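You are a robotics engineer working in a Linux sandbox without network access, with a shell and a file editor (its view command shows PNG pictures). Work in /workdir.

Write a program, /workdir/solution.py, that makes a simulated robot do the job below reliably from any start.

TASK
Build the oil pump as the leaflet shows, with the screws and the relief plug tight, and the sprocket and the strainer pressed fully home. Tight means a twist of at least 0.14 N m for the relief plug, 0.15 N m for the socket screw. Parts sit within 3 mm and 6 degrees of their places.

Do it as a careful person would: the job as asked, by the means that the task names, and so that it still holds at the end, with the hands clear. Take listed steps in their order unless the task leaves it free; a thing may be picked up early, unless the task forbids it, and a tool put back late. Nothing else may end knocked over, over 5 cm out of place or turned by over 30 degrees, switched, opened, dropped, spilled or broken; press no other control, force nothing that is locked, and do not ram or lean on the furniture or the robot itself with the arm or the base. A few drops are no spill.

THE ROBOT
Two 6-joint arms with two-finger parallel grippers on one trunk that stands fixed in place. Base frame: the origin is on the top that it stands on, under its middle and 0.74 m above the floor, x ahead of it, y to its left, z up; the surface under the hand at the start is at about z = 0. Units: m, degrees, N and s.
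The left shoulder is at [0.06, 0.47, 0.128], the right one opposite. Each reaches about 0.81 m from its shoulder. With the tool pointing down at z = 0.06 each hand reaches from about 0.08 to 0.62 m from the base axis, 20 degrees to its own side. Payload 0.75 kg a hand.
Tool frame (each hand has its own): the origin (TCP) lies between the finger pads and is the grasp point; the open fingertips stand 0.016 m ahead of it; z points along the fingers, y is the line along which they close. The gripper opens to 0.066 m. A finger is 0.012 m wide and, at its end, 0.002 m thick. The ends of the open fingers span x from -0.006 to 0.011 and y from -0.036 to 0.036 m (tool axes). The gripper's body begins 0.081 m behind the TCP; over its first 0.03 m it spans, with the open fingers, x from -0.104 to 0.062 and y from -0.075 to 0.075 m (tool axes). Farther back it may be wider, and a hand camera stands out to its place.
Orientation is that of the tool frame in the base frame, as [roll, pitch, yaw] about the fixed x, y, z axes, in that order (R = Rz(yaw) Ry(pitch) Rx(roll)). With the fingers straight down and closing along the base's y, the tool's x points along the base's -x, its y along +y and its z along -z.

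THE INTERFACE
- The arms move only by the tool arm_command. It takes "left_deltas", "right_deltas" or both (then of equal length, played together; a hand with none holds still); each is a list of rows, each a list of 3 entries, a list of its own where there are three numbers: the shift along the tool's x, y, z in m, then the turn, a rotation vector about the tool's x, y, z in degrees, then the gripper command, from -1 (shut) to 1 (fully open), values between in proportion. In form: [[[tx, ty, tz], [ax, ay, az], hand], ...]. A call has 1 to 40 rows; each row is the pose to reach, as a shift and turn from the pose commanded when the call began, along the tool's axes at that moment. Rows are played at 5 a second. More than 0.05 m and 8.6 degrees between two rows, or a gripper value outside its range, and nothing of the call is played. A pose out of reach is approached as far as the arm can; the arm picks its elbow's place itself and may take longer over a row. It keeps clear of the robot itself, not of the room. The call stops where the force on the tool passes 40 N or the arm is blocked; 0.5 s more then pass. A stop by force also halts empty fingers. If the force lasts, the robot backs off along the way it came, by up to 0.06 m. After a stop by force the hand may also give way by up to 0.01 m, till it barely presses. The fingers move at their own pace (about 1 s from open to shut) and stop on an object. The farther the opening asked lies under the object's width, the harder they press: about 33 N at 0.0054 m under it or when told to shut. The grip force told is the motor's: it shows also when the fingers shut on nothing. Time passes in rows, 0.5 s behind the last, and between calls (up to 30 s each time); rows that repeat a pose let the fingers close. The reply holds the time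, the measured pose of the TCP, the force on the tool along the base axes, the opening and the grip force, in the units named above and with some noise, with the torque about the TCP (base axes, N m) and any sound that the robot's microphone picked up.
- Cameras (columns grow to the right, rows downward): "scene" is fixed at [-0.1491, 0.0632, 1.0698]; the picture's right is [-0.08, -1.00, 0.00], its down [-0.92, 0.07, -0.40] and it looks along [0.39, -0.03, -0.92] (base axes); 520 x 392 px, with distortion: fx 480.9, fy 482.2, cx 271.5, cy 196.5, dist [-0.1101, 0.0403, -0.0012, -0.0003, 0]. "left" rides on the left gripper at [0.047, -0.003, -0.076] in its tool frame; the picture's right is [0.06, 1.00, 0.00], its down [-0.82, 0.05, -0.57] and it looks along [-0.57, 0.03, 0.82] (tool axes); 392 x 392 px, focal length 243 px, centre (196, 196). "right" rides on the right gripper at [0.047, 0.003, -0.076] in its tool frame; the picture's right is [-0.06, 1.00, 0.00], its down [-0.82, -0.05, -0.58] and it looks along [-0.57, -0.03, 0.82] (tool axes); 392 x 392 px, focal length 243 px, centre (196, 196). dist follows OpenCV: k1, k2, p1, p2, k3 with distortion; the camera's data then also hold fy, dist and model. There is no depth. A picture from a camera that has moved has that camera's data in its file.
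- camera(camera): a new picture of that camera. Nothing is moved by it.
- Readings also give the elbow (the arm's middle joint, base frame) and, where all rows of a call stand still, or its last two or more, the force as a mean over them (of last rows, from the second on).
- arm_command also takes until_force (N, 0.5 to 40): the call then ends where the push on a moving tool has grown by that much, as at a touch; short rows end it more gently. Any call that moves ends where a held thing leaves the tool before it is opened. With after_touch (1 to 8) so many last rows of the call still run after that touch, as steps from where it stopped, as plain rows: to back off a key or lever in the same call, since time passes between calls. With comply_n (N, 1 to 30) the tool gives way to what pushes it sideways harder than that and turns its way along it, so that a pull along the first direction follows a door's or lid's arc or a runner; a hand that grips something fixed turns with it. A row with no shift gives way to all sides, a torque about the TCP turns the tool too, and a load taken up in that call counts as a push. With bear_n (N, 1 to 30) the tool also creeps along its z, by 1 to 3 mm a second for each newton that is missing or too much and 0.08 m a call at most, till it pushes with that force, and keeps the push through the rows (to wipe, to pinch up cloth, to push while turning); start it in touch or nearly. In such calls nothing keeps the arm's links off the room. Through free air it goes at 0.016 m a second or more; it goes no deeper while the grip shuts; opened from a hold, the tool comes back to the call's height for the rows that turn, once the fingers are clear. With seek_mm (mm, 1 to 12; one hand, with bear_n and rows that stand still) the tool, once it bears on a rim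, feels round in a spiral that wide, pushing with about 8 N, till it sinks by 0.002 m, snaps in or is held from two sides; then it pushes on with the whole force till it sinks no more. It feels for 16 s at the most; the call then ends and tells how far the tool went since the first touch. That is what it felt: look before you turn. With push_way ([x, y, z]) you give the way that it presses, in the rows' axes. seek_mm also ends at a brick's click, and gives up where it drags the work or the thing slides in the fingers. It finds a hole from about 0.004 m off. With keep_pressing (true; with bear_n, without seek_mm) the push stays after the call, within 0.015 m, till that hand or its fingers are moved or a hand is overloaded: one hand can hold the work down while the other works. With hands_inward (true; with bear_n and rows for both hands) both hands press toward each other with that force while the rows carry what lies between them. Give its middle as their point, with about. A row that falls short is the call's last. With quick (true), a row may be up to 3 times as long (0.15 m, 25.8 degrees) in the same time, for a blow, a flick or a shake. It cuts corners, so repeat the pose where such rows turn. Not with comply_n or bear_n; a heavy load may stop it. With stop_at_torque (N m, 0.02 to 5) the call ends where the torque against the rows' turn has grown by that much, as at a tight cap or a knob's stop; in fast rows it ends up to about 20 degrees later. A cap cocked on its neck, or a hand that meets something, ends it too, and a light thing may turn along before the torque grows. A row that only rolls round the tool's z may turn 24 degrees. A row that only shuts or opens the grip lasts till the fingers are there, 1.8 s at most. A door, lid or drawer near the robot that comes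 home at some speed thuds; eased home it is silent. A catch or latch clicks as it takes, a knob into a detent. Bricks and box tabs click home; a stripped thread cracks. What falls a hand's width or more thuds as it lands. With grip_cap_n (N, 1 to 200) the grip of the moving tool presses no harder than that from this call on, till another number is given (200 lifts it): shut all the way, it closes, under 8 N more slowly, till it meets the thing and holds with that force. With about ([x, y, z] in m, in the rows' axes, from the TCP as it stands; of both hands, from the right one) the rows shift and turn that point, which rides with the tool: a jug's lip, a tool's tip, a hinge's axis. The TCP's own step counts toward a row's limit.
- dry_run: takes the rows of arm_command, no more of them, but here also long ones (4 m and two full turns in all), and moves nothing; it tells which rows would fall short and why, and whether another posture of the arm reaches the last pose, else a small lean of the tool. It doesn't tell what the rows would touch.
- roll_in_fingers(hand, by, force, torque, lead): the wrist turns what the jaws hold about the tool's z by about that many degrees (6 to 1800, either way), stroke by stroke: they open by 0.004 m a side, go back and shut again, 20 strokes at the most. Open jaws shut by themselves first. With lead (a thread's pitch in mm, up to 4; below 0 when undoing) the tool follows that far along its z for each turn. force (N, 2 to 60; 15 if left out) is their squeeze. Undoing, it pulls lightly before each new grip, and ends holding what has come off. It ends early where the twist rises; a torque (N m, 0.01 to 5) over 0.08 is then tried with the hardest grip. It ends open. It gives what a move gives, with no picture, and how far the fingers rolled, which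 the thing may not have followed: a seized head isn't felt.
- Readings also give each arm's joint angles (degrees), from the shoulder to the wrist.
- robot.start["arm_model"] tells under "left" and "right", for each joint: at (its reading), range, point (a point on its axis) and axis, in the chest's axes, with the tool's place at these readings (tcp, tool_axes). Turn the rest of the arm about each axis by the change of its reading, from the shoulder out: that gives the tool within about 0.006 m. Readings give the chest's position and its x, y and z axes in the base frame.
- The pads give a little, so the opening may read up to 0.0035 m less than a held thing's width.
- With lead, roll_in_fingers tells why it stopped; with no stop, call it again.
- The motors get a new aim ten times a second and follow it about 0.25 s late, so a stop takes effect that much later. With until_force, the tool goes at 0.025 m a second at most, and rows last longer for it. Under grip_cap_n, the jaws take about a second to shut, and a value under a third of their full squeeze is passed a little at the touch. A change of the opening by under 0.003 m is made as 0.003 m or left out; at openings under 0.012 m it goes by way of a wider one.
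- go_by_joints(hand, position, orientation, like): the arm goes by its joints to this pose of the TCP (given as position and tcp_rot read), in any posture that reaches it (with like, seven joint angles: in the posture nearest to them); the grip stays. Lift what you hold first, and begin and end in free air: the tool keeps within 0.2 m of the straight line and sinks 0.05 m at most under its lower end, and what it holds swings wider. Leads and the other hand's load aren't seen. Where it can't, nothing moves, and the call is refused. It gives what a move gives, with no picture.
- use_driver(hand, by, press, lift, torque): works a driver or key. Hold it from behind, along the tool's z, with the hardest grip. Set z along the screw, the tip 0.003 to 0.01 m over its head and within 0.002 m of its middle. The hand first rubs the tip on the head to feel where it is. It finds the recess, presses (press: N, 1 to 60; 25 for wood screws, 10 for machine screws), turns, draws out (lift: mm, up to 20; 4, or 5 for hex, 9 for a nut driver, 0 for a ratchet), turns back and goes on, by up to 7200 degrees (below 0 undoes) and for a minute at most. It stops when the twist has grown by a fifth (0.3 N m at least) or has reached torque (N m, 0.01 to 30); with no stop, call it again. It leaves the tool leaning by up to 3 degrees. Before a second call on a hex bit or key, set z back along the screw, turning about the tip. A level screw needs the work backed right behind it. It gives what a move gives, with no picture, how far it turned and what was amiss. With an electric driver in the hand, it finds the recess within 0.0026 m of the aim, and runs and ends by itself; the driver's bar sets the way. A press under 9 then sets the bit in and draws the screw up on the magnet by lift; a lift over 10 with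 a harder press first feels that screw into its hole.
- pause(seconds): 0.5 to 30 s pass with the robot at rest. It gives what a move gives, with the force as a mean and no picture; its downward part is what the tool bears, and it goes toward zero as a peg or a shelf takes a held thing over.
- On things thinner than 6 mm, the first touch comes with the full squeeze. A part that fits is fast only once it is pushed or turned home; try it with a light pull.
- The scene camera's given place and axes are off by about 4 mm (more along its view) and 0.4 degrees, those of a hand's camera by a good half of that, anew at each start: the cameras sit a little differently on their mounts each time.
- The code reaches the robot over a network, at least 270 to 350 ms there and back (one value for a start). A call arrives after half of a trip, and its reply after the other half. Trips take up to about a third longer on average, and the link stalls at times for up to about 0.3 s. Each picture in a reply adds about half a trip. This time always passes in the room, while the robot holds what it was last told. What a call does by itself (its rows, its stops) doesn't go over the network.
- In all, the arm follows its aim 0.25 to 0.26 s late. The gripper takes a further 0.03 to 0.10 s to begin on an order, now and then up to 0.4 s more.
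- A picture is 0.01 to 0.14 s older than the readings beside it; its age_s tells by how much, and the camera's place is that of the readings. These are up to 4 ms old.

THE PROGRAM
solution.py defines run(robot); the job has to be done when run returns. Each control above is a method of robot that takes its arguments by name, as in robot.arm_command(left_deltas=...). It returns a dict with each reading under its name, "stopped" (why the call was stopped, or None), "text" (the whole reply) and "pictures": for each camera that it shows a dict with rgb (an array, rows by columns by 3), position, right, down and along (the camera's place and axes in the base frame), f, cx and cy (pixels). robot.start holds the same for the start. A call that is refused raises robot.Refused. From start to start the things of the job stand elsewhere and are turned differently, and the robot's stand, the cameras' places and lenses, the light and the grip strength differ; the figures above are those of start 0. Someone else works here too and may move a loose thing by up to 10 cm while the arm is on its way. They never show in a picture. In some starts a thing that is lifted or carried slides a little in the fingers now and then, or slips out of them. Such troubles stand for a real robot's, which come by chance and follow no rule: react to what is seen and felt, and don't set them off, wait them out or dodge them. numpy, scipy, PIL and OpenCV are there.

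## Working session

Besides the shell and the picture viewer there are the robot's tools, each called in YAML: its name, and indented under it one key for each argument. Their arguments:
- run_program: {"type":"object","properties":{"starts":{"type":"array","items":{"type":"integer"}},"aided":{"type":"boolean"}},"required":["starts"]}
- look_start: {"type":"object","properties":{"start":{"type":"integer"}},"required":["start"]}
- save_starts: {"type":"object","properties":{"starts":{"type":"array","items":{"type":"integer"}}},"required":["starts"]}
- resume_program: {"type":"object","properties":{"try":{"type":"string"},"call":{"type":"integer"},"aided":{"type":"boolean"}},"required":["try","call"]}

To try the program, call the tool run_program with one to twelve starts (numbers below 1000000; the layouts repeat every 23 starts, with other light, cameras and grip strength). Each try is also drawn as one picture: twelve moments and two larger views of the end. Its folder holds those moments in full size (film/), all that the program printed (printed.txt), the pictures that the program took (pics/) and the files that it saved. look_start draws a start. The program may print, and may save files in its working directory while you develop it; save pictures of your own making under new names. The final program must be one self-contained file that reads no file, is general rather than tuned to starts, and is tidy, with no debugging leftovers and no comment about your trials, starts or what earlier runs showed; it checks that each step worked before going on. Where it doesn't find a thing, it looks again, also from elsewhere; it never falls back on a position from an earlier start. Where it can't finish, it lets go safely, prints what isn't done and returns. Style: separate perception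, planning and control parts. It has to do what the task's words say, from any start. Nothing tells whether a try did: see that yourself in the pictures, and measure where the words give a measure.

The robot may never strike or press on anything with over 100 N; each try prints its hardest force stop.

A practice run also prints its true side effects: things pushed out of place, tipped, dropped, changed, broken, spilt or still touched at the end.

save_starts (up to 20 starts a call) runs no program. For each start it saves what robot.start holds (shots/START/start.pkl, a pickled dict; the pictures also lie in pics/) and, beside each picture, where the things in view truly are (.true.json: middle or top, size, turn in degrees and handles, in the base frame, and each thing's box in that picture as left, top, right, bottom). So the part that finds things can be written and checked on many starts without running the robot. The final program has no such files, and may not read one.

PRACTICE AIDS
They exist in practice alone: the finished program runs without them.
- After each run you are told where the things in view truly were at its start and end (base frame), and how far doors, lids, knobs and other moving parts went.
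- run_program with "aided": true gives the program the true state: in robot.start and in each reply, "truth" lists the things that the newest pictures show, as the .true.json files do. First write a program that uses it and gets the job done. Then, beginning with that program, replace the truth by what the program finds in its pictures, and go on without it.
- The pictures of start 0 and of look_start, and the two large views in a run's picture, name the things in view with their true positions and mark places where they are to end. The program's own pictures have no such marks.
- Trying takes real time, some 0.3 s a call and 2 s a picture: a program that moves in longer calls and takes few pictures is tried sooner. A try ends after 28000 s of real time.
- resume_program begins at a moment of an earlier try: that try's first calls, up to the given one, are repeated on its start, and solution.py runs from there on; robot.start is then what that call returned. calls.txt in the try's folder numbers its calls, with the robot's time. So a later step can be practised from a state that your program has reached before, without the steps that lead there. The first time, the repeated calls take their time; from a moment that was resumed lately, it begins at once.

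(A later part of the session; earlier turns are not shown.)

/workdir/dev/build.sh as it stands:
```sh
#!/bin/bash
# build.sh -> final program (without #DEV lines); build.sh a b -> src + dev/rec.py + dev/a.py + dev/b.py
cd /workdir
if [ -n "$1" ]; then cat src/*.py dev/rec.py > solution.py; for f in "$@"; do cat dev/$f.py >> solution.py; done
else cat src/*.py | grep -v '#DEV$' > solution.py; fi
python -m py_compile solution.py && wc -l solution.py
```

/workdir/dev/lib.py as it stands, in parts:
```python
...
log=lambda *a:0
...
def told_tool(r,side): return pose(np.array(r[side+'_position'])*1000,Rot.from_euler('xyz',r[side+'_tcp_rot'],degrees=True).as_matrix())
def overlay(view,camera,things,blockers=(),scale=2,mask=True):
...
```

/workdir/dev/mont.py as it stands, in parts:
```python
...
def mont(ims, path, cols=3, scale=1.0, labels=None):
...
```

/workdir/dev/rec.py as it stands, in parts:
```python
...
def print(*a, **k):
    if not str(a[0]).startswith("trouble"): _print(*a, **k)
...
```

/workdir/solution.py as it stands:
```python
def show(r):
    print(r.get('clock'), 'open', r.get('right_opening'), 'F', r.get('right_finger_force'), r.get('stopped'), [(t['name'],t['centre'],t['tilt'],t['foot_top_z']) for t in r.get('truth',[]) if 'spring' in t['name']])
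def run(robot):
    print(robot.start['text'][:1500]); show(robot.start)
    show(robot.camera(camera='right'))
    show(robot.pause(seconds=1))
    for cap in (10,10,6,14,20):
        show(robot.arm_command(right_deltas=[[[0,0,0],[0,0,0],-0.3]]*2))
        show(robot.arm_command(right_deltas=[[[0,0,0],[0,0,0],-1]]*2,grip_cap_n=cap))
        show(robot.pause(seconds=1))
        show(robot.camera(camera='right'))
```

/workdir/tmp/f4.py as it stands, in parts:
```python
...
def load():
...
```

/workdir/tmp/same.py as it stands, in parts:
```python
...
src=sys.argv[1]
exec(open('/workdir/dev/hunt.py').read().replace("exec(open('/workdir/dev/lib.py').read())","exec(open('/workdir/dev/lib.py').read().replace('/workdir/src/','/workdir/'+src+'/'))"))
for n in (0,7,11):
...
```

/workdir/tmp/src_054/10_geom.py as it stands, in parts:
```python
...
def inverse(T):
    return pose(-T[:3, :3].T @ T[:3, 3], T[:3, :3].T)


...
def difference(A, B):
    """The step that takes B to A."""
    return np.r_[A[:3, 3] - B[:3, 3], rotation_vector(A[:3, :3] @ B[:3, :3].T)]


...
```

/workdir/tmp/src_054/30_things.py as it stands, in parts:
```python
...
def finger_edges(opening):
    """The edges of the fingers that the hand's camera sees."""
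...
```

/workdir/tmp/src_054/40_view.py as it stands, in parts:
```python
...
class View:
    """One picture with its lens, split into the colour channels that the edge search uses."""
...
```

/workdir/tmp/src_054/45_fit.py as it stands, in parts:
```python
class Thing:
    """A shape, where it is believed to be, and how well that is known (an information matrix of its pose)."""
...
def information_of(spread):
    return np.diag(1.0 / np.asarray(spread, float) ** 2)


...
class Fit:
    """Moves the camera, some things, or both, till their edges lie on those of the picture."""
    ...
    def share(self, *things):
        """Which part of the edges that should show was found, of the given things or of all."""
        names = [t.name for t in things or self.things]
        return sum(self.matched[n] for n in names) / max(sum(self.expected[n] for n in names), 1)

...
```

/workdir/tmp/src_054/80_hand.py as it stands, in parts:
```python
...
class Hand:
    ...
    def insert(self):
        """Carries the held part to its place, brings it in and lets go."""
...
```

```bash
cd /workdir && python - <<'E'
import sys; sys.path.insert(0,'dev')
from mont import *
import cv2,glob,os
fs=sorted(glob.glob('runs/056_start75/pics/*right.png'))
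print(fs)
fs=fs[-6:-4]+['runs/055_start75/pics/321_right.png','runs/055_start75/pics/260_right.png']
mont([cv2.imread(f)[...,::-1][60:260,96:296] for f in fs],'tmp/a.png',4,1.6,[os.path.basename(f) for f in fs])
E
cat src/62_calibration.py src/67_eye.py
```

```text
['runs/056_start75/pics/325_right.png', 'runs/056_start75/pics/330_right.png', 'runs/056_start75/pics/334_right.png', 'runs/056_start75/pics/339_right.png', 'runs/056_start75/pics/343_right.png', 'runs/056_start75/pics/347_right.png']
class Calibration:
    """A Kalman filter on how the tool's true pose differs from the one that the motors tell.

    Its states are joint offsets, gear errors, sag under the arm's weight, the places of the arm's foot and of
    the tool, link lengths, and last a local rest that fades as the hand moves away from its latest fix.
    """

    SPREAD = np.r_[[1.2] * 3, [3.0] * 3, [0.3] * 6, [0.12] * 2, 9, 9, 3, 0.5, 0.5, 1.2, [0.7] * 3, [0.15] * 3, [1.3] * 3]
    LOCAL = np.array([0.6, 0.6, 0.6, 0.15, 0.15, 0.15])
    PICTURE = np.array([0.1, 0.1, 0.1, 0.04, 0.04, 0.04])

    def __init__(self, chain):
        self.chain = chain
        self.states = np.zeros(len(self.SPREAD) + 6)
        self.covariance = np.diag(np.r_[self.SPREAD, self.LOCAL] ** 2)
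        self.last_fix = np.eye(4)

    def linearised(self, joints):
        """The tool's pose with the joint offsets alone, each state's effect on it, and the local rest's share."""
        joints = joints + self.states[:6]
        tool, points, axes = self.chain.place(joints)
        J = self.chain.jacobian(joints)
        links = np.c_[[unit(points[2] - points[1]), unit(points[4] - points[2]), axes[1]], np.zeros((3, 3))].T
        effects = np.c_[J, J * np.radians(joints), (J * self.chain.gravity_loads(joints))[:, 1:3],
                        lever(tool[:3, 3] - points[0]), np.kron(np.eye(2), tool[:3, :3]), links, np.eye(6)]
        away = difference(tool, self.last_fix) / np.repeat([120.0, 60.0], 3)
        return tool, effects, np.exp(-0.5 * away @ away)

    def faded(self, share):
        keep = np.r_[np.ones(len(self.SPREAD)), [share] * 6]
        fresh = np.r_[np.zeros(len(self.SPREAD)), self.LOCAL ** 2 * (1.01 - share ** 2)]
        return self.states * keep, self.covariance * np.outer(keep, keep) + np.diag(fresh)

    def predict(self, joints):
        """The true pose of the tool at these joint readings, and its covariance."""
        tool, effects, share = self.linearised(joints)
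        states, covariance = self.faded(share)
        return nudged(tool, effects[:, 6:] @ states[6:]), effects @ covariance @ effects.T + np.diag(self.PICTURE ** 2)

    def learn(self, joints, seen, seen_covariance):
        """Takes in a pose that a picture has refined from the predicted one."""
        expected, expected_covariance = self.predict(joints)
        self.last_fix, effects, share = self.linearised(joints)
        states, covariance = self.faded(share)
        gain = covariance @ effects.T @ np.linalg.inv(expected_covariance)
        self.states = states + gain @ difference(seen, expected)
        self.covariance = covariance - gain @ (expected_covariance - seen_covariance) @ gain.T

    def expect_change(self):
        """Loosens the local rest, as after a change of load."""
        self.covariance[-6:, -6:] += np.diag(self.LOCAL ** 2)

    def joints_for(self, target, near):
        """The joint readings at which the tool is truly at the target, or None if it is out of reach."""
        joints = self.chain.solve(target, near)
        for _ in range(3):
            if joints is None:
                return None
            miss = difference(target, self.predict(joints)[0])
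            joints = self.chain.solve(nudged(self.chain.place(joints)[0], miss), joints)
        return joints


class Eye:
    """The camera of one hand: finds its own place on the hand, the hand's place in the room, and things."""

    def __init__(self, robot, arm):
        self.robot, self.arm = robot, arm
        self.told_mount = inverse(arm.read) @ View(robot.start["pictures"][arm.side]).told_pose
        self.mount, self.mount_information = self.told_mount, information_of([2.5] * 3 + [0.25] * 3)

    def shoot(self):
        """A new picture, with the fingers masked."""
        view = View(self.robot.camera(camera=self.arm.side)["pictures"][self.arm.side])
        view.free = 1 - view.silhouette(fingers_shape(self.arm.opening), inverse(self.mount), 3)
        return view

    def camera(self):
        """The camera's believed pose and the covariance of that."""
        tool, covariance = self.arm.calibration.predict(self.arm.joints)
        to_camera = lever(tool[:3, :3] @ self.mount[:3, 3])
        return tool @ self.mount, to_camera @ covariance @ to_camera.T

    def learn_mount(self):
        """Finds the camera's place from the outline of the empty fingers; tells whether that showed well."""
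        view = self.shoot()
        view.free[:] = 1
        fingers = Thing("fingers", finger_edges(self.arm.opening))
        fit = Fit(view, self.mount, [fingers], self.mount_information).run((16, 10, 6, 4, 3, 2, 2))
        if fit.share() > 0.6:
            self.mount, self.mount_information = fit.camera, np.linalg.inv(fit.covariance[:6, :6])
        return fit.share() > 0.6

    def fix(self, view, things, moving=(), blockers=()):
        """Refines the camera's pose on things whose place is known; gives the fit, or None if they don't show."""
        camera, covariance = self.camera()
        spread = np.sqrt(np.diag(covariance))
        doubt = spread[3:].max() + spread[:3].max() / 3
        starts = [camera] + (likely_turns(view, camera, things, min(3 * doubt, 8), 3) if doubt > 1 else [])
        reaches = (9, 6, 4, 3, 2, 2) if doubt > 0.4 else (5, 3, 2, 2)
        fits = [Fit(view, camera, things, np.linalg.inv(covariance), moving, blockers).run(reaches, c) for c in starts]
        fit = max(fits, key=Fit.count)
        if fit.share() < 0.45 or fit.count() < 30:
            return None
        tool = fit.camera @ inverse(self.mount)
        to_tool = lever(tool[:3, 3] - fit.camera[:3, 3])
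        self.arm.calibration.learn(self.arm.joints, tool, to_tool @ fit.covariance[-7:-1, -7:-1] @ to_tool.T)
        return fit
```

View /workdir/tmp/a.png

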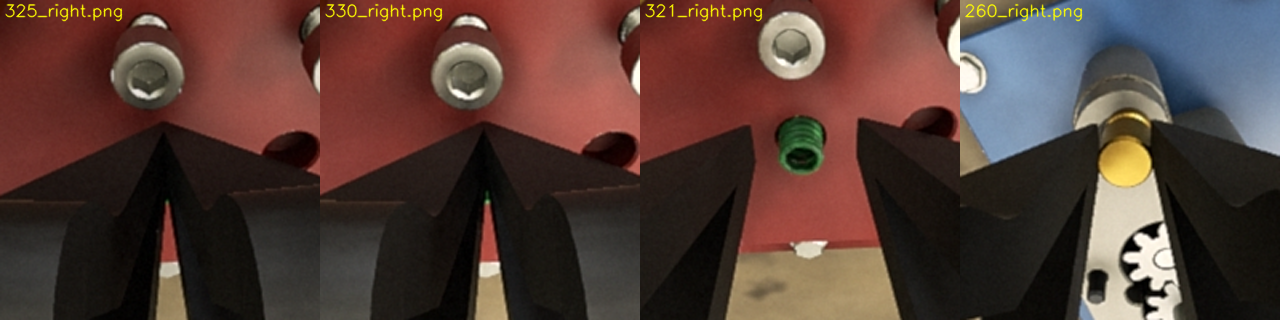

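```bash
cd /workdir; dev/build.sh e1
```

```text
2605 solution.py
```

run_program:
  starts: [75,88,73,76,78,80]
  aided: true

```text
start 75: the program ran to its end; ended at 839 s after 399 calls; force stops 0; side effects: none; picture: runs/057_start75/film.png
truly, at the start (base frame, m): idler pin middle [0.3, 0.295, 0.023], turned -90.0 degrees; drive gear middle [0.3, 0.349, 0.05], turned -90.0 degrees; idler gear middle [0.189, 0.471, 0.012], turned -116.0 degrees; relief piston middle [0.275, -0.104, 0.015], turned -90.0 degrees; relief spring middle [0.275, -0.14, 0.015], turned -90.0 degrees; pump cover middle [0.294, 0.493, 0.014], turned -105.0 degrees; shaft seal middle [0.076, -0.243, 0.005], turned -107.0 degrees; relief plug middle [0.225, -0.178, 0.019], turned -90.0 degrees; chain sprocket middle [0.304, -0.313, 0.009], turned -113.0 degrees; oil strainer middle [0.21, 0.35, 0.044], turned -90.0 degrees; socket screw middle [0.207, -0.14, 0.018], turned -90.0 degrees; socket screw middle [0.207, -0.104, 0.018], turned -90.0 degrees; socket screw middle [0.241, -0.14, 0.018], turned -90.0 degrees; socket screw middle [0.241, -0.104, 0.018], turned -90.0 degrees; hex key middle [0.307, -0.178, 0.07], turned -90.0 degrees; leaflet middle [0.504, 0.2, 0.133], turned -78.0 degrees
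truly, at the end (base frame, m): idler pin middle [0.255, 0.079, 0.033], turned -92.0 degrees; drive gear middle [0.255, 0.111, 0.06], turned -120.0 degrees; idler gear middle [0.255, 0.079, 0.04], turned 140.0 degrees; relief piston middle [0.255, 0.017, 0.025], turned 20.0 degrees; relief spring middle [0.275, -0.14, 0.015], turned -105.0 degrees; pump cover middle [0.294, 0.493, 0.014], turned -105.0 degrees; shaft seal middle [0.076, -0.243, 0.005], turned -107.0 degrees; dowel middle [0.286, 0.079, 0.053], turned -113.0 degrees; relief plug middle [0.225, -0.178, 0.019], turned -90.0 degrees; chain sprocket middle [0.304, -0.313, 0.009], turned -113.0 degrees; oil strainer middle [0.21, 0.35, 0.044], turned -90.0 degrees; socket screw middle [0.207, -0.14, 0.018], turned -90.0 degrees; socket screw middle [0.207, -0.104, 0.018], turned -90.0 degrees; socket screw middle [0.241, -0.14, 0.018], turned -90.0 degrees; socket screw middle [0.241, -0.104, 0.018], turned -90.0 degrees; hex key middle [0.307, -0.178, 0.07], turned -90.0 degrees
Not done: fit the relief spring; fit the relief plug; tighten the relief plug; fit the cover; fit the screw 1; fit the screw 2; fit the screw 3; fit the screw 4; tighten the screw 1; tighten the screw 2; tighten the screw 3; tighten the screw 4; fit the shaft seal; fit the sprocket; fit the strainer

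start 88: the program ran to its end; ended at 1853 s after 909 calls; force stops 0; side effects: none; picture: runs/057_start88/film.png
truly, at the start (base frame, m): idler pin middle [0.3, 0.295, 0.023], turned -90.0 degrees; drive gear middle [0.3, 0.349, 0.05], turned -90.0 degrees; idler gear middle [0.213, 0.431, 0.012], turned -76.0 degrees; relief piston middle [0.275, -0.104, 0.015], turned -90.0 degrees; relief spring middle [0.275, -0.14, 0.015], turned -90.0 degrees; pump cover middle [0.318, 0.508, 0.014], turned -69.0 degrees; shaft seal middle [0.112, -0.218, 0.005], turned -99.0 degrees; relief plug middle [0.225, -0.178, 0.019], turned -90.0 degrees; chain sprocket middle [0.303, -0.288, 0.009], turned -94.0 degrees; oil strainer middle [0.21, 0.35, 0.044], turned -90.0 degrees; socket screw middle [0.207, -0.14, 0.018], turned -90.0 degrees; socket screw middle [0.207, -0.104, 0.018], turned -90.0 degrees; socket screw middle [0.241, -0.14, 0.018], turned -90.0 degrees; socket screw middle [0.241, -0.104, 0.018], turned -90.0 degrees; hex key middle [0.307, -0.178, 0.07], turned -90.0 degrees; leaflet middle [0.512, 0.116, 0.133], turned -97.0 degrees
truly, at the end (base frame, m): pump cover middle [0.255, 0.095, 0.066], turned -90.0 degrees; dowel middle [0.224, 0.111, 0.053], turned -8.0 degrees; relief plug middle [0.255, 0.017, 0.068], turned -162.0 degrees; chain sprocket middle [0.255, 0.111, 0.098], turned -160.0 degrees; oil strainer middle [0.255, 0.173, 0.078], turned -105.0 degrees; socket screw middle [0.226, 0.14, 0.056], turned -22.0 degrees; socket screw middle [0.284, 0.05, 0.056], turned -35.0 degrees; socket screw middle [0.226, 0.05, 0.056], turned 162.0 degrees; hex key middle [0.307, -0.178, 0.07], turned -90.0 degrees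; leaflet middle [0.512, 0.116, 0.133], turned -97.0 degrees
The relief plug is tightened with 0.42 N m.
The screw 1 is tightened with 0.32 N m.
The screw 2 is tightened with 0.30 N m.
The screw 3 is tightened with 0.29 N m.
The screw 4 is tightened with 0.26 N m.
The oil pump is built.

start 73: the program ran to its end; ended at 1940 s after 950 calls; force stops 0; side effects: none; picture: runs/057_start73/film.png
truly, at the start (base frame, m): idler pin middle [0.3, 0.295, 0.023], turned -90.0 degrees; drive gear middle [0.3, 0.349, 0.05], turned -90.0 degrees; idler gear middle [0.304, 0.412, 0.012], turned -89.0 degrees; relief piston middle [0.275, -0.104, 0.015], turned -90.0 degrees; relief spring middle [0.275, -0.14, 0.015], turned -90.0 degrees; pump cover middle [0.418, 0.444, 0.014], turned -73.0 degrees; dowel middle [0.247, 0.29, 0.016], turned -90.0 degrees; dowel middle [0.207, 0.29, 0.016], turned -90.0 degrees; relief plug middle [0.225, -0.178, 0.019], turned -90.0 degrees; chain sprocket middle [0.296, -0.305, 0.009], turned -80.0 degrees; oil strainer middle [0.21, 0.35, 0.044], turned -90.0 degrees; socket screw middle [0.207, -0.14, 0.018], turned -90.0 degrees; socket screw middle [0.207, -0.104, 0.018], turned -90.0 degrees; socket screw middle [0.241, -0.14, 0.018], turned -90.0 degrees; socket screw middle [0.241, -0.104, 0.018], turned -90.0 degrees; hex key middle [0.307, -0.178, 0.07], turned -90.0 degrees
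truly, at the end (base frame, m): drive gear middle [0.255, 0.11, 0.06], turned -120.0 degrees; pump cover middle [0.255, 0.095, 0.066], turned -90.0 degrees; relief plug middle [0.255, 0.017, 0.068], turned 64.0 degrees; chain sprocket middle [0.255, 0.111, 0.098], turned -125.0 degrees; oil strainer middle [0.255, 0.173, 0.078], turned -105.0 degrees; socket screw middle [0.226, 0.14, 0.056], turned 9.0 degrees; socket screw middle [0.284, 0.05, 0.056], turned -51.0 degrees; socket screw middle [0.226, 0.05, 0.056], turned 167.0 degrees; hex key middle [0.307, -0.178, 0.07], turned -90.0 degrees; leaflet middle [0.472, 0.058, 0.133], turned -80.0 degrees
The relief plug is tightened with 0.24 N m.
The screw 1 is tightened with 0.26 N m.
The screw 2 is tightened with 0.27 N m.
The screw 3 is tightened with 0.30 N m.
The screw 4 is tightened with 0.26 N m.
The oil pump is built.

start 76: the program ran to its end; ended at 2100 s after 1027 calls; force stops 0; side effects: none; picture: runs/057_start76/film.png
truly, at the start (base frame, m): idler pin middle [0.3, 0.295, 0.023], turned -90.0 degrees; drive gear middle [0.3, 0.349, 0.05], turned -90.0 degrees; idler gear middle [0.08, 0.327, 0.012], turned -55.0 degrees; relief piston middle [0.275, -0.104, 0.015], turned -90.0 degrees; relief spring middle [0.275, -0.14, 0.015], turned -90.0 degrees; pump cover middle [0.302, 0.455, 0.014], turned -98.0 degrees; shaft seal middle [0.097, -0.188, 0.005], turned -55.0 degrees; relief plug middle [0.225, -0.178, 0.019], turned -90.0 degrees; chain sprocket middle [0.167, -0.314, 0.009], turned -101.0 degrees; oil strainer middle [0.21, 0.35, 0.044], turned -90.0 degrees; socket screw middle [0.207, -0.14, 0.018], turned -90.0 degrees; socket screw middle [0.207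, -0.104, 0.018], turned -90.0 degrees; socket screw middle [0.241, -0.14, 0.018], turned -90.0 degrees; socket screw middle [0.241, -0.104, 0.018], turned -90.0 degrees; hex key middle [0.307, -0.178, 0.07], turned -90.0 degrees; leaflet middle [0.527, 0.108, 0.133], turned -82.0 degrees
truly, at the end (base frame, m): drive gear middle [0.255, 0.11, 0.06], turned -117.0 degrees; pump cover middle [0.255, 0.095, 0.066], turned -90.0 degrees; relief plug middle [0.255, 0.017, 0.068], turned -164.0 degrees; chain sprocket middle [0.255, 0.111, 0.098], turned 35.0 degrees; oil strainer middle [0.255, 0.173, 0.078], turned -105.0 degrees; socket screw middle [0.226, 0.14, 0.056], turned -26.0 degrees; socket screw middle [0.284, 0.14, 0.056], turned 21.0 degrees; socket screw middle [0.284, 0.05, 0.056], turned 39.0 degrees; socket screw middle [0.226, 0.05, 0.056], turned -126.0 degrees; hex key middle [0.307, -0.178, 0.07], turned -90.0 degrees; leaflet middle [0.527, 0.108, 0.133], turned -82.0 degrees
The relief plug is tightened with 0.37 N m.
The screw 1 is tightened with 0.26 N m.
The screw 2 is tightened with 0.30 N m.
The screw 3 is tightened with 0.30 N m.
The screw 4 is tightened with 0.26 N m.
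The oil pump is built.

start 78: the program ran to its end; ended at 1930 s after 965 calls; force stops 0; side effects: none; picture: runs/057_start78/film.png
truly, at the start (base frame, m): idler pin middle [0.3, 0.295, 0.023], turned -90.0 degrees; drive gear middle [0.3, 0.349, 0.05], turned -90.0 degrees; idler gear middle [0.195, 0.49, 0.012], turned -65.0 degrees; relief piston middle [0.275, -0.104, 0.015], turned -90.0 degrees; relief spring middle [0.275, -0.14, 0.015], turned -90.0 degrees; pump cover middle [0.373, 0.47, 0.014], turned -86.0 degrees; shaft seal middle [0.229, -0.233, 0.005], turned -94.0 degrees; relief plug middle [0.225, -0.178, 0.019], turned -90.0 degrees; chain sprocket middle [0.292, -0.307, 0.009], turned -117.0 degrees; oil strainer middle [0.21, 0.35, 0.044], turned -90.0 degrees; socket screw middle [0.207, -0.14, 0.018], turned -90.0 degrees; socket screw middle [0.207, -0.104, 0.018], turned -90.0 degrees; socket screw middle [0.241, -0.14, 0.018], turned -90.0 degrees; socket screw middle [0.241, -0.104, 0.018], turned -90.0 degrees; hex key middle [0.307, -0.178, 0.07], turned -90.0 degrees; leaflet middle [0.469, 0.099, 0.133], turned -83.0 degrees
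truly, at the end (base frame, m): drive gear middle [0.255, 0.111, 0.06], turned -117.0 degrees; pump cover middle [0.255, 0.095, 0.066], turned -90.0 degrees; relief plug middle [0.255, 0.017, 0.068], turned -164.0 degrees; chain sprocket middle [0.255, 0.111, 0.098], turned 120.0 degrees; oil strainer middle [0.255, 0.173, 0.078], turned -105.0 degrees; socket screw middle [0.226, 0.14, 0.056], turned -11.0 degrees; socket screw middle [0.284, 0.14, 0.056], turned 85.0 degrees; socket screw middle [0.284, 0.05, 0.056], turned 41.0 degrees; socket screw middle [0.226, 0.05, 0.056], turned -130.0 degrees; hex key middle [0.307, -0.178, 0.07], turned -90.0 degrees; leaflet middle [0.469, 0.099, 0.133], turned -83.0 degrees
The relief plug is tightened with 0.47 N m.
The screw 1 is tightened with 0.24 N m.
The screw 2 is tightened with 0.26 N m.
The screw 3 is tightened with 0.24 N m.
The screw 4 is tightened with 0.25 N m.
The oil pump is built.

start 80: the program ran to its end; ended at 2306 s after 1186 calls; force stops 0; side effects: none; picture: runs/057_start80/film.png
truly, at the start (base frame, m): idler pin middle [0.25, 0.245, 0.023], turned -90.0 degrees; drive gear middle [0.25, 0.299, 0.05], turned -90.0 degrees; idler gear middle [0.081, 0.341, 0.012], turned -53.0 degrees; pump cover middle [0.367, 0.373, 0.014], turned -126.0 degrees; shaft seal middle [0.103, -0.206, 0.005], turned -120.0 degrees; relief plug middle [0.175, -0.228, 0.019], turned -90.0 degrees; chain sprocket middle [0.245, -0.343, 0.009], turned -104.0 degrees; oil strainer middle [0.16, 0.3, 0.044], turned -90.0 degrees; hex key middle [0.257, -0.228, 0.07], turned -90.0 degrees
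truly, at the end (base frame, m): drive gear middle [0.205, 0.06, 0.06], turned -121.0 degrees; pump cover middle [0.205, 0.045, 0.066], turned -90.0 degrees; dowel middle [0.174, 0.061, 0.053], turned -2.0 degrees; relief plug middle [0.205, -0.033, 0.068], turned -177.0 degrees; chain sprocket middle [0.205, 0.061, 0.098], turned -100.0 degrees; oil strainer middle [0.205, 0.123, 0.078], turned -106.0 degrees; socket screw middle [0.176, 0.09, 0.056], turned 57.0 degrees; socket screw middle [0.234, 0.0, 0.056], turned -35.0 degrees; socket screw middle [0.176, 0.0, 0.056], turned -144.0 degrees; hex key middle [0.257, -0.228, 0.07], turned -90.0 degrees; leaflet middle [0.46, 0.018, 0.133], turned -106.0 degrees
The relief plug is tightened with 0.25 N m.
The screw 1 is tightened with 0.25 N m.
The screw 2 is tightened with 0.28 N m.
The screw 3 is tightened with 0.29 N m.
The screw 4 is tightened with 0.26 N m.
The oil pump is built.
```

```bash
cd /workdir; grep -n "" runs/057_start75/log.txt | sed -n '/CHECKPOINT 8/,$p' | cut -d: -f2- | cut -c1-210 | head -70
```

```text
 226    426 CHECKPOINT 8 fit the dowel 2 call 226
 226    426 relief piston right cost 1.68 tool [-179.92   -0.06  149.58] turn 105.0 tilt 0.0
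 226    426     route 1 1.34
 227    430     route 6 1.02
 229    435   look#47 None [0. 0. 0. 0. 0. 0.] 
 231    438   look#48 None [0. 0. 0. 0. 0. 0.] 
 231    438     line_up 0 [-0.63  0.49  0.    0.03  0.15 -0.15]
 232    440     line_up 0 [-0.04 -0.24  0.   -0.12 -0.06 -0.12]
 233    442   gripped relief piston 12.7 moved [ 0.37 -2.43  1.03  0.5   0.17  0.02]
 236    448     route 4 1.08
 238    453   look#49 (0.86, 460) [-0.17  0.24 -1.6   0.01 -0.13 -0.06] true-believed [-2.78 -3.18  2.16] yaw 16.0 (105.0) tilt 6 z [0.088, 0.111]
 238    453   grasp#50 0.35 17 [ 1.79  0.14  0.38 -0.18 -0.11  0.  ]
 240    456   look#51 (0.84, 425) [ 0.15  0.21 -0.13  0.03 -0.   -0.03] true-believed [-2.48 -4.03  1.78] yaw 16.0 (104.9) tilt 6 z [0.067, 0.091]
 240    456   grasp#52 0.41 21 [ 2.79  0.25  0.57 -0.41  0.27  0.  ]
 248    470     line_up 8 [-0.33  0.14  0.   -0.32  0.01  0.04]
 249    472   dipped 63.5 [ 0.67 -0.02 -1.08  0.15  0.03 -0.05] F [-0.1 -0.4  1.1] open 12.6
 250    484     ! right {'bear_n': 6, 'seek_mm': 3} stopped in row 2 (right hand): it sank and bears again, or is held from two sides; the commanded pose is now the measured one the right tool went since the fi
 251    484   sought 63.5 [ 3.62  8.4  -7.99  1.48 -0.28 -0.64] F [-1.1 -3.2 -3.5] open 12.6
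 252    487   lowered 49 [ 1.87  2.9   6.61  1.09 -0.47  0.04] F [-2.2 -5.1 -1.2] open 12.6
 253    488   pressed 4 49 [ 1.59  2.36  5.62  0.86 -0.34  0.04] F [-1.9 -4.1  2.2] open 12.6
 255    492   pressed 8 49 [ 1.86  2.01  3.03  0.58 -0.29 -0.03] F [ 3.6  6.5 11.3] open 12.6
 259    498   look#53 (0.84, 573) [-0.09 -0.73  0.1  -0.11  0.14  0.03] 
 259    498   measured relief piston [(0.0, 0.0), (0.0, 4.0), (0.0, 8.0), (0.0, 12.0), (0.0, 16.0), (0.0, 20.0), (0.0, 24.0), (0.64, 34.0)] true-believed [ 0.35 -1.    4.6 ] yaw 18.0 (105.0) tilt 6 z [0.054, 0.
 259    498     route 1 5.14
 260    503     route 1 2.02
 263    509   look#54 (0.79, 634) [-0.02  0.47 -0.01 -0.43 -0.02 -0.03] 
 269    520     line_up 5 [ 0.49 -0.53  0.    0.1  -0.72  0.51]
 271    524   tips 5 [ 1.74  0.42 14.15 -0.01  0.15  0.33] F [ 0.9 -0.1  7.4] False
 273    528 OVER relief piston 14.15
 273    528 TROUBLE the relief piston stays 14.2 mm over its place ['fit', 'press_home']
 276    533 relief piston left cost 0.0 tool [180.    -0.   119.71] turn 105.0 tilt 0.0
 276    533     route 1 5.68
 278    537   look#55 (0.86, 477) [-0.34  0.56  0.37  0.05 -0.1   0.05] 
 280    540   look#56 (0.78, 372) [-0.11 -0.32 -0.09  0.04 -0.06 -0.02] 
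 280    540     line_up 0 [-0.69 -0.98  0.   -0.37  0.12 -0.12]
 281    543     line_up 0 [-0.45 -0.29  0.   -0.14  0.12 -0.03]
 282    544   gripped relief piston 12.6 moved [ 0.33  0.85  0.18 -0.19  0.12  0.  ]
 285    550     route 1 1.56
 287    552   look#57 (0.87, 438) [ 0.02  0.16 -0.08  0.06 -0.02  0.02] true-believed [ 0.84 -1.6  -0.53] yaw 19.0 (105.1) tilt 2 z [0.089, 0.111]
 287    552   grasp#58 0.79 30 [-1.02 -0.01 -0.27 -0.    0.58  0.  ]
 289    555   look#59 (0.82, 386) [-0.03  0.07  0.13  0.03 -0.02  0.03] true-believed [ 0.52 -0.21 -0.63] yaw 19.0 (105.0) tilt 2 z [0.065, 0.087]
 289    555   grasp#60 0.38 16 [ 0.88  0.02  0.05 -0.02  0.84 -0.  ]
 290    558     line_up 1 [ 0.07 -0.31  0.    0.13  0.05  0.02]
 291    560   dipped 63.5 [-0.04  0.26 -3.75  0.41  0.12  0.  ] F [-0.2 -0.7 -1.3] open 12.6
 292    562   lowered 49 [ 0.14  0.2   0.15 -0.03  0.02 -0.1 ] F [ 0.2 -0.9 -2.3] open 12.6
 296    567   look#61 (0.85, 439) [-0.02 -0.22  0.16 -0.04 -0.04 -0.04] 
 296    567   measured relief piston [(0.0, 0.0), (0.0, 4.0), (0.0, 8.0), (0.0, 12.0), (0.0, 16.0), (0.0, 20.0), (0.0, 24.0), (0.12, 30.5)] true-believed [  0.26  -0.21 -40.25] yaw 20.0 (104.9) tilt 0 z [0.014,
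 296    567 CHECKPOINT 9 fit the relief piston call 296
 296    567 relief spring right cost 3.06 tool [-179.96   13.91  179.59] turn 60.0 tilt 0.0
 296    567     route 1 5.16
 297    573     route 9 1.0
 299    578   look#62 (0.84, 179) [ 0.27 -5.14  0.63 -0.13  0.17 -0.32] 
 301    581   look#63 (0.77, 145) [ 0.03  0.33 -0.23 -0.03  0.01 -0.04] 
 301    581     line_up 0 [-0.12  0.69  0.    0.22  0.07  0.03]
 304    587     line_up 2 [-0.3  -0.31  0.    0.02  0.03 -0.03]
 305    589   gripped relief spring 0.0 moved [-1.55 -0.43  0.46  0.07 -0.21 -0.09]
 305    589 TROUBLE the fingers have missed the relief spring ['fit', 'fetch', 'pick', 'close_on']
 308    596 relief spring right cost 3.48 tool [-179.92   13.94  149.6 ] turn 90.0 tilt 0.0
 308    596     route 1 1.2
 310    599   look#64 (0.83, 175) [-0.33 -1.86  0.2  -0.1   0.14  0.03] 
 312    602   look#65 (0.69, 143) [-0.35  0.02 -0.31  0.03  0.02  0.04] 
 312    602     line_up 0 [-0.24  0.73  0.   -0.07  0.06 -0.06]
 314    606     line_up 1 [ 0.04  0.18  0.   -0.17 -0.05 -0.17]
 315    609   gripped relief spring 0.0 moved [-1.32 -0.33  0.41  0.11 -0.13 -0.12]
 315    609 TROUBLE the fingers have missed the relief spring ['fit', 'fetch', 'pick', 'close_on']
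 318    615     route 1 1.61
 320    619   look#66 (0.81, 347) [ 0.47  1.63  0.25 -0.09  0.03  0.05] 
 320    619     route 1 1.3
 322    625   look#67 (0.84, 223) [-0.11 -1.61 -0.51  0.02  0.08  0.01] 
 322    625     route 10 6.37
```

```bash
cd /workdir && grep -n "def finger" -A32 src/30_things.py | head -90; python - <<'E'
exec(open('/workdir/dev/lib.py').read())
for f in sorted(glob.glob('runs/05[127]*/log.pkl')):
    try: L=pickle.load(open(f,'rb')); st=pickle.load(open(f.replace('log.pkl','rec.pkl'),'rb'))[0]
    except Exception as e: continue
    out=[]
    for side in ('left','right'):
        M=next(l[4] for l in L if l[1]==side); told=inverse(told_tool(st,side))@View(st['pictures'][side]).told_pose
        out.append(np.r_[M[:3,3],difference(M,told)[3:]])
    print(f.split('/')[1],*out)
E
```

```text
154:def fingers_shape(opening):
155-    """The fingers in the tool's frame."""
156-    s = Shape()
157-    for side in (1, -1):
158-        for first, last in ((0, 2), (2, 3), (3, 5)):
159-            s.hull([(x, side * (opening / 2 + y), z) for z, half, inner, outer in FINGER_SECTIONS[first:last + 1]
160-                    for x in (-half, half) for y in (inner, outer)])
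161-    return s
162-
163-
164:def finger_edges(opening):
165-    """The edges of the fingers that the hand's camera sees."""
166-    s = Shape()
167-    for side in (1, -1):
168-        for a, b, outward, count in (((7.73, 3.44, 14), (14.31, 16.93, -18), (1, 0, 0.3), 40),
169-                                     ((-3.13, 0.26, 14), (-20.89, 5.19, -35), (0, -side, 0), 50),
170-                                     ((2.2, 0.08, 16.23), (-2.2, 0.08, 16.23), (0, -side, 0), 8)):
171-            s.line(*(np.array([a, b]) + (0, opening / 2, 0)) * (1, side, 1), outward, BRIGHT, -1, count)
172-    return s
173-
174-
051_start23 [ 47.65  -1.5  -75.74   0.14   0.22  -0.19] [ 45.2    2.01 -72.26   0.14   0.11   0.27]
051_start25 [ 47.97  -2.35 -76.69  -0.26  -0.     0.02] [ 46.16   3.08 -74.62   0.18  -0.02   0.04]
051_start26 [ 47.65  -4.51 -77.77   0.02   0.14  -0.17] [ 45.06   4.55 -74.49   0.12   0.18  -0.03]
051_start27 [ 46.76  -2.76 -74.15   0.02   0.    -0.53] [ 46.53   2.37 -76.04   0.27  -0.03   0.22]
051_start34 [ 43.34  -4.81 -74.53  -0.06  -0.19  -0.05] [ 46.39   3.07 -76.38   0.02   0.01  -0.06]
051_start37 [ 46.44  -3.72 -77.66  -0.27  -0.08   0.06] [ 48.02   0.54 -76.51  -0.01   0.09   0.24]
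051_start38 [ 45.72  -0.74 -74.43  -0.07  -0.14  -0.2 ] [ 44.67   3.14 -76.17   0.21   0.07   0.23]
051_start40 [ 46.94  -1.44 -73.14  -0.33   0.32  -0.29] [ 44.99   3.36 -76.55   0.11   0.25   0.13]
051_start41 [ 48.1   -1.65 -76.89  -0.22   0.13   0.04] [ 44.68   2.22 -73.19   0.37   0.03   0.05]
051_start42 [ 44.77  -1.64 -75.48  -0.13  -0.13  -0.08] [ 48.99   2.98 -74.22  -0.07   0.4    0.07]
051_start52 [ 45.77  -2.44 -74.62  -0.17  -0.16  -0.4 ] [ 43.61   6.34 -73.34  -0.02   0.13  -0.1 ]
051_start59 [ 47.53  -3.23 -75.1    0.12   0.07  -0.13] [ 50.96   5.28 -77.86   0.09   0.2   -0.07]
052_start46 [ 45.4   -3.85 -75.29  -0.06  -0.04   0.13] [ 45.12   2.54 -72.54   0.31  -0.04   0.17]
052_start47 [ 46.14  -4.06 -75.86  -0.31  -0.     0.04] [ 43.26   3.75 -71.88   0.1    0.03   0.09]
052_start51 [ 44.95  -2.42 -74.69   0.07  -0.06  -0.31] [ 47.86   3.63 -77.98   0.31   0.03   0.22]
052_start53 [ 46.31  -1.93 -73.88   0.     0.23  -0.08] [ 45.33   3.17 -77.77   0.39   0.18  -0.07]
052_start54 [ 44.35  -2.59 -75.57  -0.2    0.16  -0.1 ] [ 45.5    3.24 -72.79   0.23   0.05   0.21]
052_start55 [ 45.82  -3.86 -74.59  -0.02   0.02  -0.2 ] [ 43.45   4.1  -72.77   0.21  -0.03   0.  ]
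052_start56 [ 49.96  -1.49 -79.6    0.03   0.09  -0.08] [ 49.31   5.91 -78.88   0.15  -0.1    0.1 ]
052_start57 [ 45.23  -3.54 -77.77   0.01  -0.08  -0.24] [ 45.41   4.8  -76.4   -0.02   0.05   0.5 ]
052_start58 [ 47.29  -3.17 -76.32   0.19   0.14  -0.29] [ 45.16   4.29 -75.11   0.21  -0.1   -0.06]
052_start61 [ 46.5   -3.99 -73.83  -0.16  -0.15  -0.06] [ 49.02   1.17 -74.69   0.14   0.07   0.2 ]
057_start73 [ 43.83  -4.01 -75.17  -0.07  -0.01  -0.11] [ 45.43   2.72 -73.38   0.25   0.22   0.26]
057_start75 [ 48.76  -2.24 -79.84  -0.01   0.05  -0.06] [ 48.49   2.44 -75.42  -0.     0.    -0.  ]
057_start76 [ 45.5   -2.67 -76.55  -0.12   0.05  -0.16] [ 49.24   3.69 -79.81  -0.03   0.09   0.13]
057_start78 [ 45.4   -4.3  -74.31  -0.13   0.04  -0.12] [ 47.95   4.51 -80.47   0.15   0.15   0.06]
057_start80 [ 47.57  -1.43 -75.88  -0.05   0.17   0.  ] [ 45.43   4.07 -76.73   0.2   -0.09   0.07]
057_start88 [ 47.57  -2.42 -77.71  -0.17   0.    -0.04] [ 47.52   2.31 -75.83   0.02   0.11  -0.05]
```

```bash
cd /workdir && cat > tmp/mt.py <<'E'
exec(open('/workdir/dev/lib.py').read())
def pic(run,name):
    d=json.load(open(f'runs/{run}/pics/{name}.json')); d['rgb']=cv2.imread(f'runs/{run}/pics/{name}.png')[...,::-1]; return d
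def mount_pics(run,side):
    st,L=pickle.load(open(f'runs/{run}/rec.pkl','rb'))
    names=[os.path.basename(f)[:-4] for f in sorted(glob.glob(f'runs/{run}/pics/*_{side}.png'))][1:3]
    ops=[L[i-1][2][side+'_opening']*1000 for i,l in enumerate(L) if l[0]=='camera' and l[1]['camera']==side][:2]
    return st,[(pic(run,n),o) for n,o in zip(names,ops)]
if __name__=='__main__':
  ims=[]
  for run in sorted(r.split('/')[1] for r in glob.glob('runs/05[127]*/rec.pkl')):
    row=[]
    for side in ('left','right'):
        st,ps=mount_pics(run,side)
        M=inverse(told_tool(st,side))@View(st['pictures'][side]).told_pose; I=information_of([2.5]*3+[0.25]*3)
        for p,o in ps:
            v=View(p); f=Thing('fingers',finger_edges(o)); fit=Fit(v,M,[f],I).run((16,10,6,4,3,2,2)); row.append(round(fit.share(),2))
            if run=='057_start75': ims.append(overlay(v,fit.camera,[f],scale=1,mask=False))
            if fit.share()>0.6: M,I=fit.camera,np.linalg.inv(fit.covariance[:6,:6])
    print(run,row)
  mont(ims,'tmp/a.png',4,0.85)
E
python tmp/mt.py; sed -n 1,100p src/45_fit.py
```

```text
051_start23 [0.99, 0.99, 0.94, 0.75]
051_start25 [0.99, 0.98, 0.98, 0.99]
051_start26 [0.99, 0.99, 0.94, 0.86]
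051_start27 [0.98, 0.99, 0.99, 0.8]
051_start34 [0.94, 0.99, 0.93, 0.78]
051_start37 [0.98, 0.99, 1.0, 0.95]
051_start38 [0.98, 0.98, 0.95, 0.81]
051_start40 [0.98, 0.99, 1.0, 0.81]
051_start41 [0.97, 0.97, 1.0, 0.89]
051_start42 [0.99, 0.97, 0.99, 0.92]
051_start52 [0.99, 1.0, 0.98, 0.84]
051_start59 [0.99, 0.98, 1.0, 0.81]
052_start46 [0.99, 1.0, 0.92, 0.76]
052_start47 [1.0, 1.0, 1.0, 0.95]
052_start51 [0.98, 0.98, 0.96, 0.8]
052_start53 [0.98, 0.97, 0.95, 0.79]
052_start54 [0.98, 0.99, 0.98, 0.98]
052_start55 [0.97, 0.98, 0.96, 0.84]
052_start56 [0.96, 1.0, 0.99, 0.96]
052_start57 [0.96, 1.0, 0.92, 0.79]
052_start58 [0.97, 0.99, 1.0, 0.86]
052_start61 [0.99, 0.99, 0.95, 0.78]
057_start73 [0.98, 1.0, 0.98, 0.84]
057_start75 [0.99, 0.99, 0.56, 0.59]
057_start76 [0.98, 0.98, 0.97, 0.77]
057_start78 [0.96, 0.95, 0.97, 0.79]
057_start80 [0.96, 0.99, 0.93, 0.78]
057_start88 [0.99, 0.94, 1.0, 0.93]
class Thing:
    """A shape, where it is believed to be, and how well that is known (an information matrix of its pose)."""

    def __init__(self, name, shape, at=None, spread=None):
        self.name, self.shape = name, shape
        self.pose = np.eye(4) if at is None else at
        self.information = None if spread is None else information_of(spread)


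def information_of(spread):
    return np.diag(1.0 / np.asarray(spread, float) ** 2)


def visible_edges(view, camera, things, blockers=()):
    """The edge samples of each thing, in its own frame, that this camera pose can see."""
    eye, found = camera[:3, 3], []
    for thing in things:
        local_eye = apply(inverse(thing.pose), eye)
        edges = thing.shape.edges_from(local_eye)
        points = apply(inverse(camera) @ thing.pose, edges[:, :3])
        shows = ((local_eye - edges[:, :3]) * edges[:, 6:9]).sum(1) * edges[:, 11] <= 0
        found.append(edges[view.is_free(view.project(points)) & (points[:, 2] > 20) & shows])
    probes = np.vstack([apply(t.pose, e[:, :3] + 0.7 * e[:, 6:9] + 0.5 * UP) for t, e in zip(things, found)])
    seen = np.ones(len(probes), bool)
    for thing in [*things, *blockers]:
        back = inverse(thing.pose)
        seen[seen] = ~thing.shape.hides(apply(back, eye), apply(back, probes[seen]))
    return [e[keep] for e, keep in zip(found, np.split(seen, np.cumsum([len(e) for e in found])[:-1]))]


class Fit:
    """Moves the camera, some things, or both, till their edges lie on those of the picture."""

    EDGE_NOISE = 0.8
    MIN_CONTRAST = 7.0

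    def __init__(self, view, camera, things, camera_information=None, moving=(), blockers=()):
        self.view, self.camera, self.blockers = view, camera, blockers
        self.things = [Thing(t.name, t.shape, t.pose) for t in things]
        self.moving = [things.index(t) for t in moving]
        self.priors = [(t.pose, t.information) for t in moving]
        self.priors.append((camera, information_of([1e-4] * 6) if camera_information is None else camera_information))
        self.bloom = 0.0
        self.covariance, self.matched, self.expected = None, {}, {}

    def run(self, reaches, camera=None):
        """Searches within each reach in turn, from the believed camera pose or from the given one."""
        edges, self.camera = None, self.camera if camera is None else camera
        for turn, reach in enumerate(reaches):
            if edges is None or turn == len(reaches) // 2:
                edges = visible_edges(self.view, self.camera, self.things, self.blockers)
            self.improve(edges, reach)
        return self

    def improve(self, edges, reach):
        size = 6 * len(self.priors) + 1
        rows, offsets, weights = [np.zeros((0, size))], [[]], [[]]
        for index, (thing, own) in enumerate(zip(self.things, edges)):
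            self.expected[thing.name], self.matched[thing.name] = len(own), 0
            if not len(own):
                continue
            in_camera = inverse(self.camera) @ thing.pose
            pixels, normals = self.view.place_edges(own, in_camera)
            swell = own[:, 10] * (own[:, 9] == BRIGHT)
            offset, contrast = self.view.find_edges(own, pixels + normals * (self.bloom * swell)[:, None], normals, reach)
            seen = apply(in_camera, own[:, :3])
            pull = np.c_[normals, -(normals * seen[:, :2]).sum(1) / seen[:, 2]] * self.view.focal[0] / seen[:, 2:]
            pull, points = pull @ self.camera[:3, :3].T, apply(thing.pose, own[:, :3])
            J = np.zeros((len(own), size))
            J[:, -7:-1] = -np.c_[pull, np.radians(np.cross(points - self.camera[:3, 3], pull))]
            J[:, -1] = swell
            if index in self.moving:
                k = 6 * self.moving.index(index)
                J[:, k:k + 6] = np.c_[pull, np.radians(np.cross(points - thing.pose[:3, 3], pull))]
            strong = contrast > self.MIN_CONTRAST
            self.matched[thing.name] = int((strong & (np.abs(offset) < 0.8)).sum())
            rows.append(J)
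            offsets.append(offset)
            weights.append(strong * np.minimum(contrast / 30, 1))
        self.solve(np.vstack(rows), np.concatenate(offsets), np.concatenate(weights) / self.EDGE_NOISE ** 2, reach)

    def solve(self, J, offsets, weights, reach):
        poses = [self.things[i].pose for i in self.moving] + [self.camera]
        prior, pull = np.zeros((J.shape[1],) * 2), np.zeros(J.shape[1])
        for k, (now, (before, information)) in enumerate(zip(poses, self.priors)):
            block = slice(6 * k, 6 * k + 6)
            prior[block, block], pull[block] = information, information @ difference(before, now)
        prior[-1, -1] = 1 / 0.15 ** 2
        pull[-1] = -prior[-1, -1] * self.bloom
        step = np.zeros(J.shape[1])
        for scale in (1.0, 0.5, 0.3, 0.25):
            w = weights / (1 + ((offsets - J @ step) / max(scale * reach, 0.45)) ** 2)
            H = prior + J.T @ (J * w[:, None])
            step = np.linalg.solve(H, pull + J.T @ (w * offsets))
        for k, index in enumerate(self.moving):
            self.things[index].pose = nudged(poses[k], step[6 * k:6 * k + 6])
        self.camera, self.bloom = nudged(self.camera, step[-7:-1]), self.bloom + step[-1]
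        self.covariance = np.linalg.inv(H)

    def share(self, *things):
```

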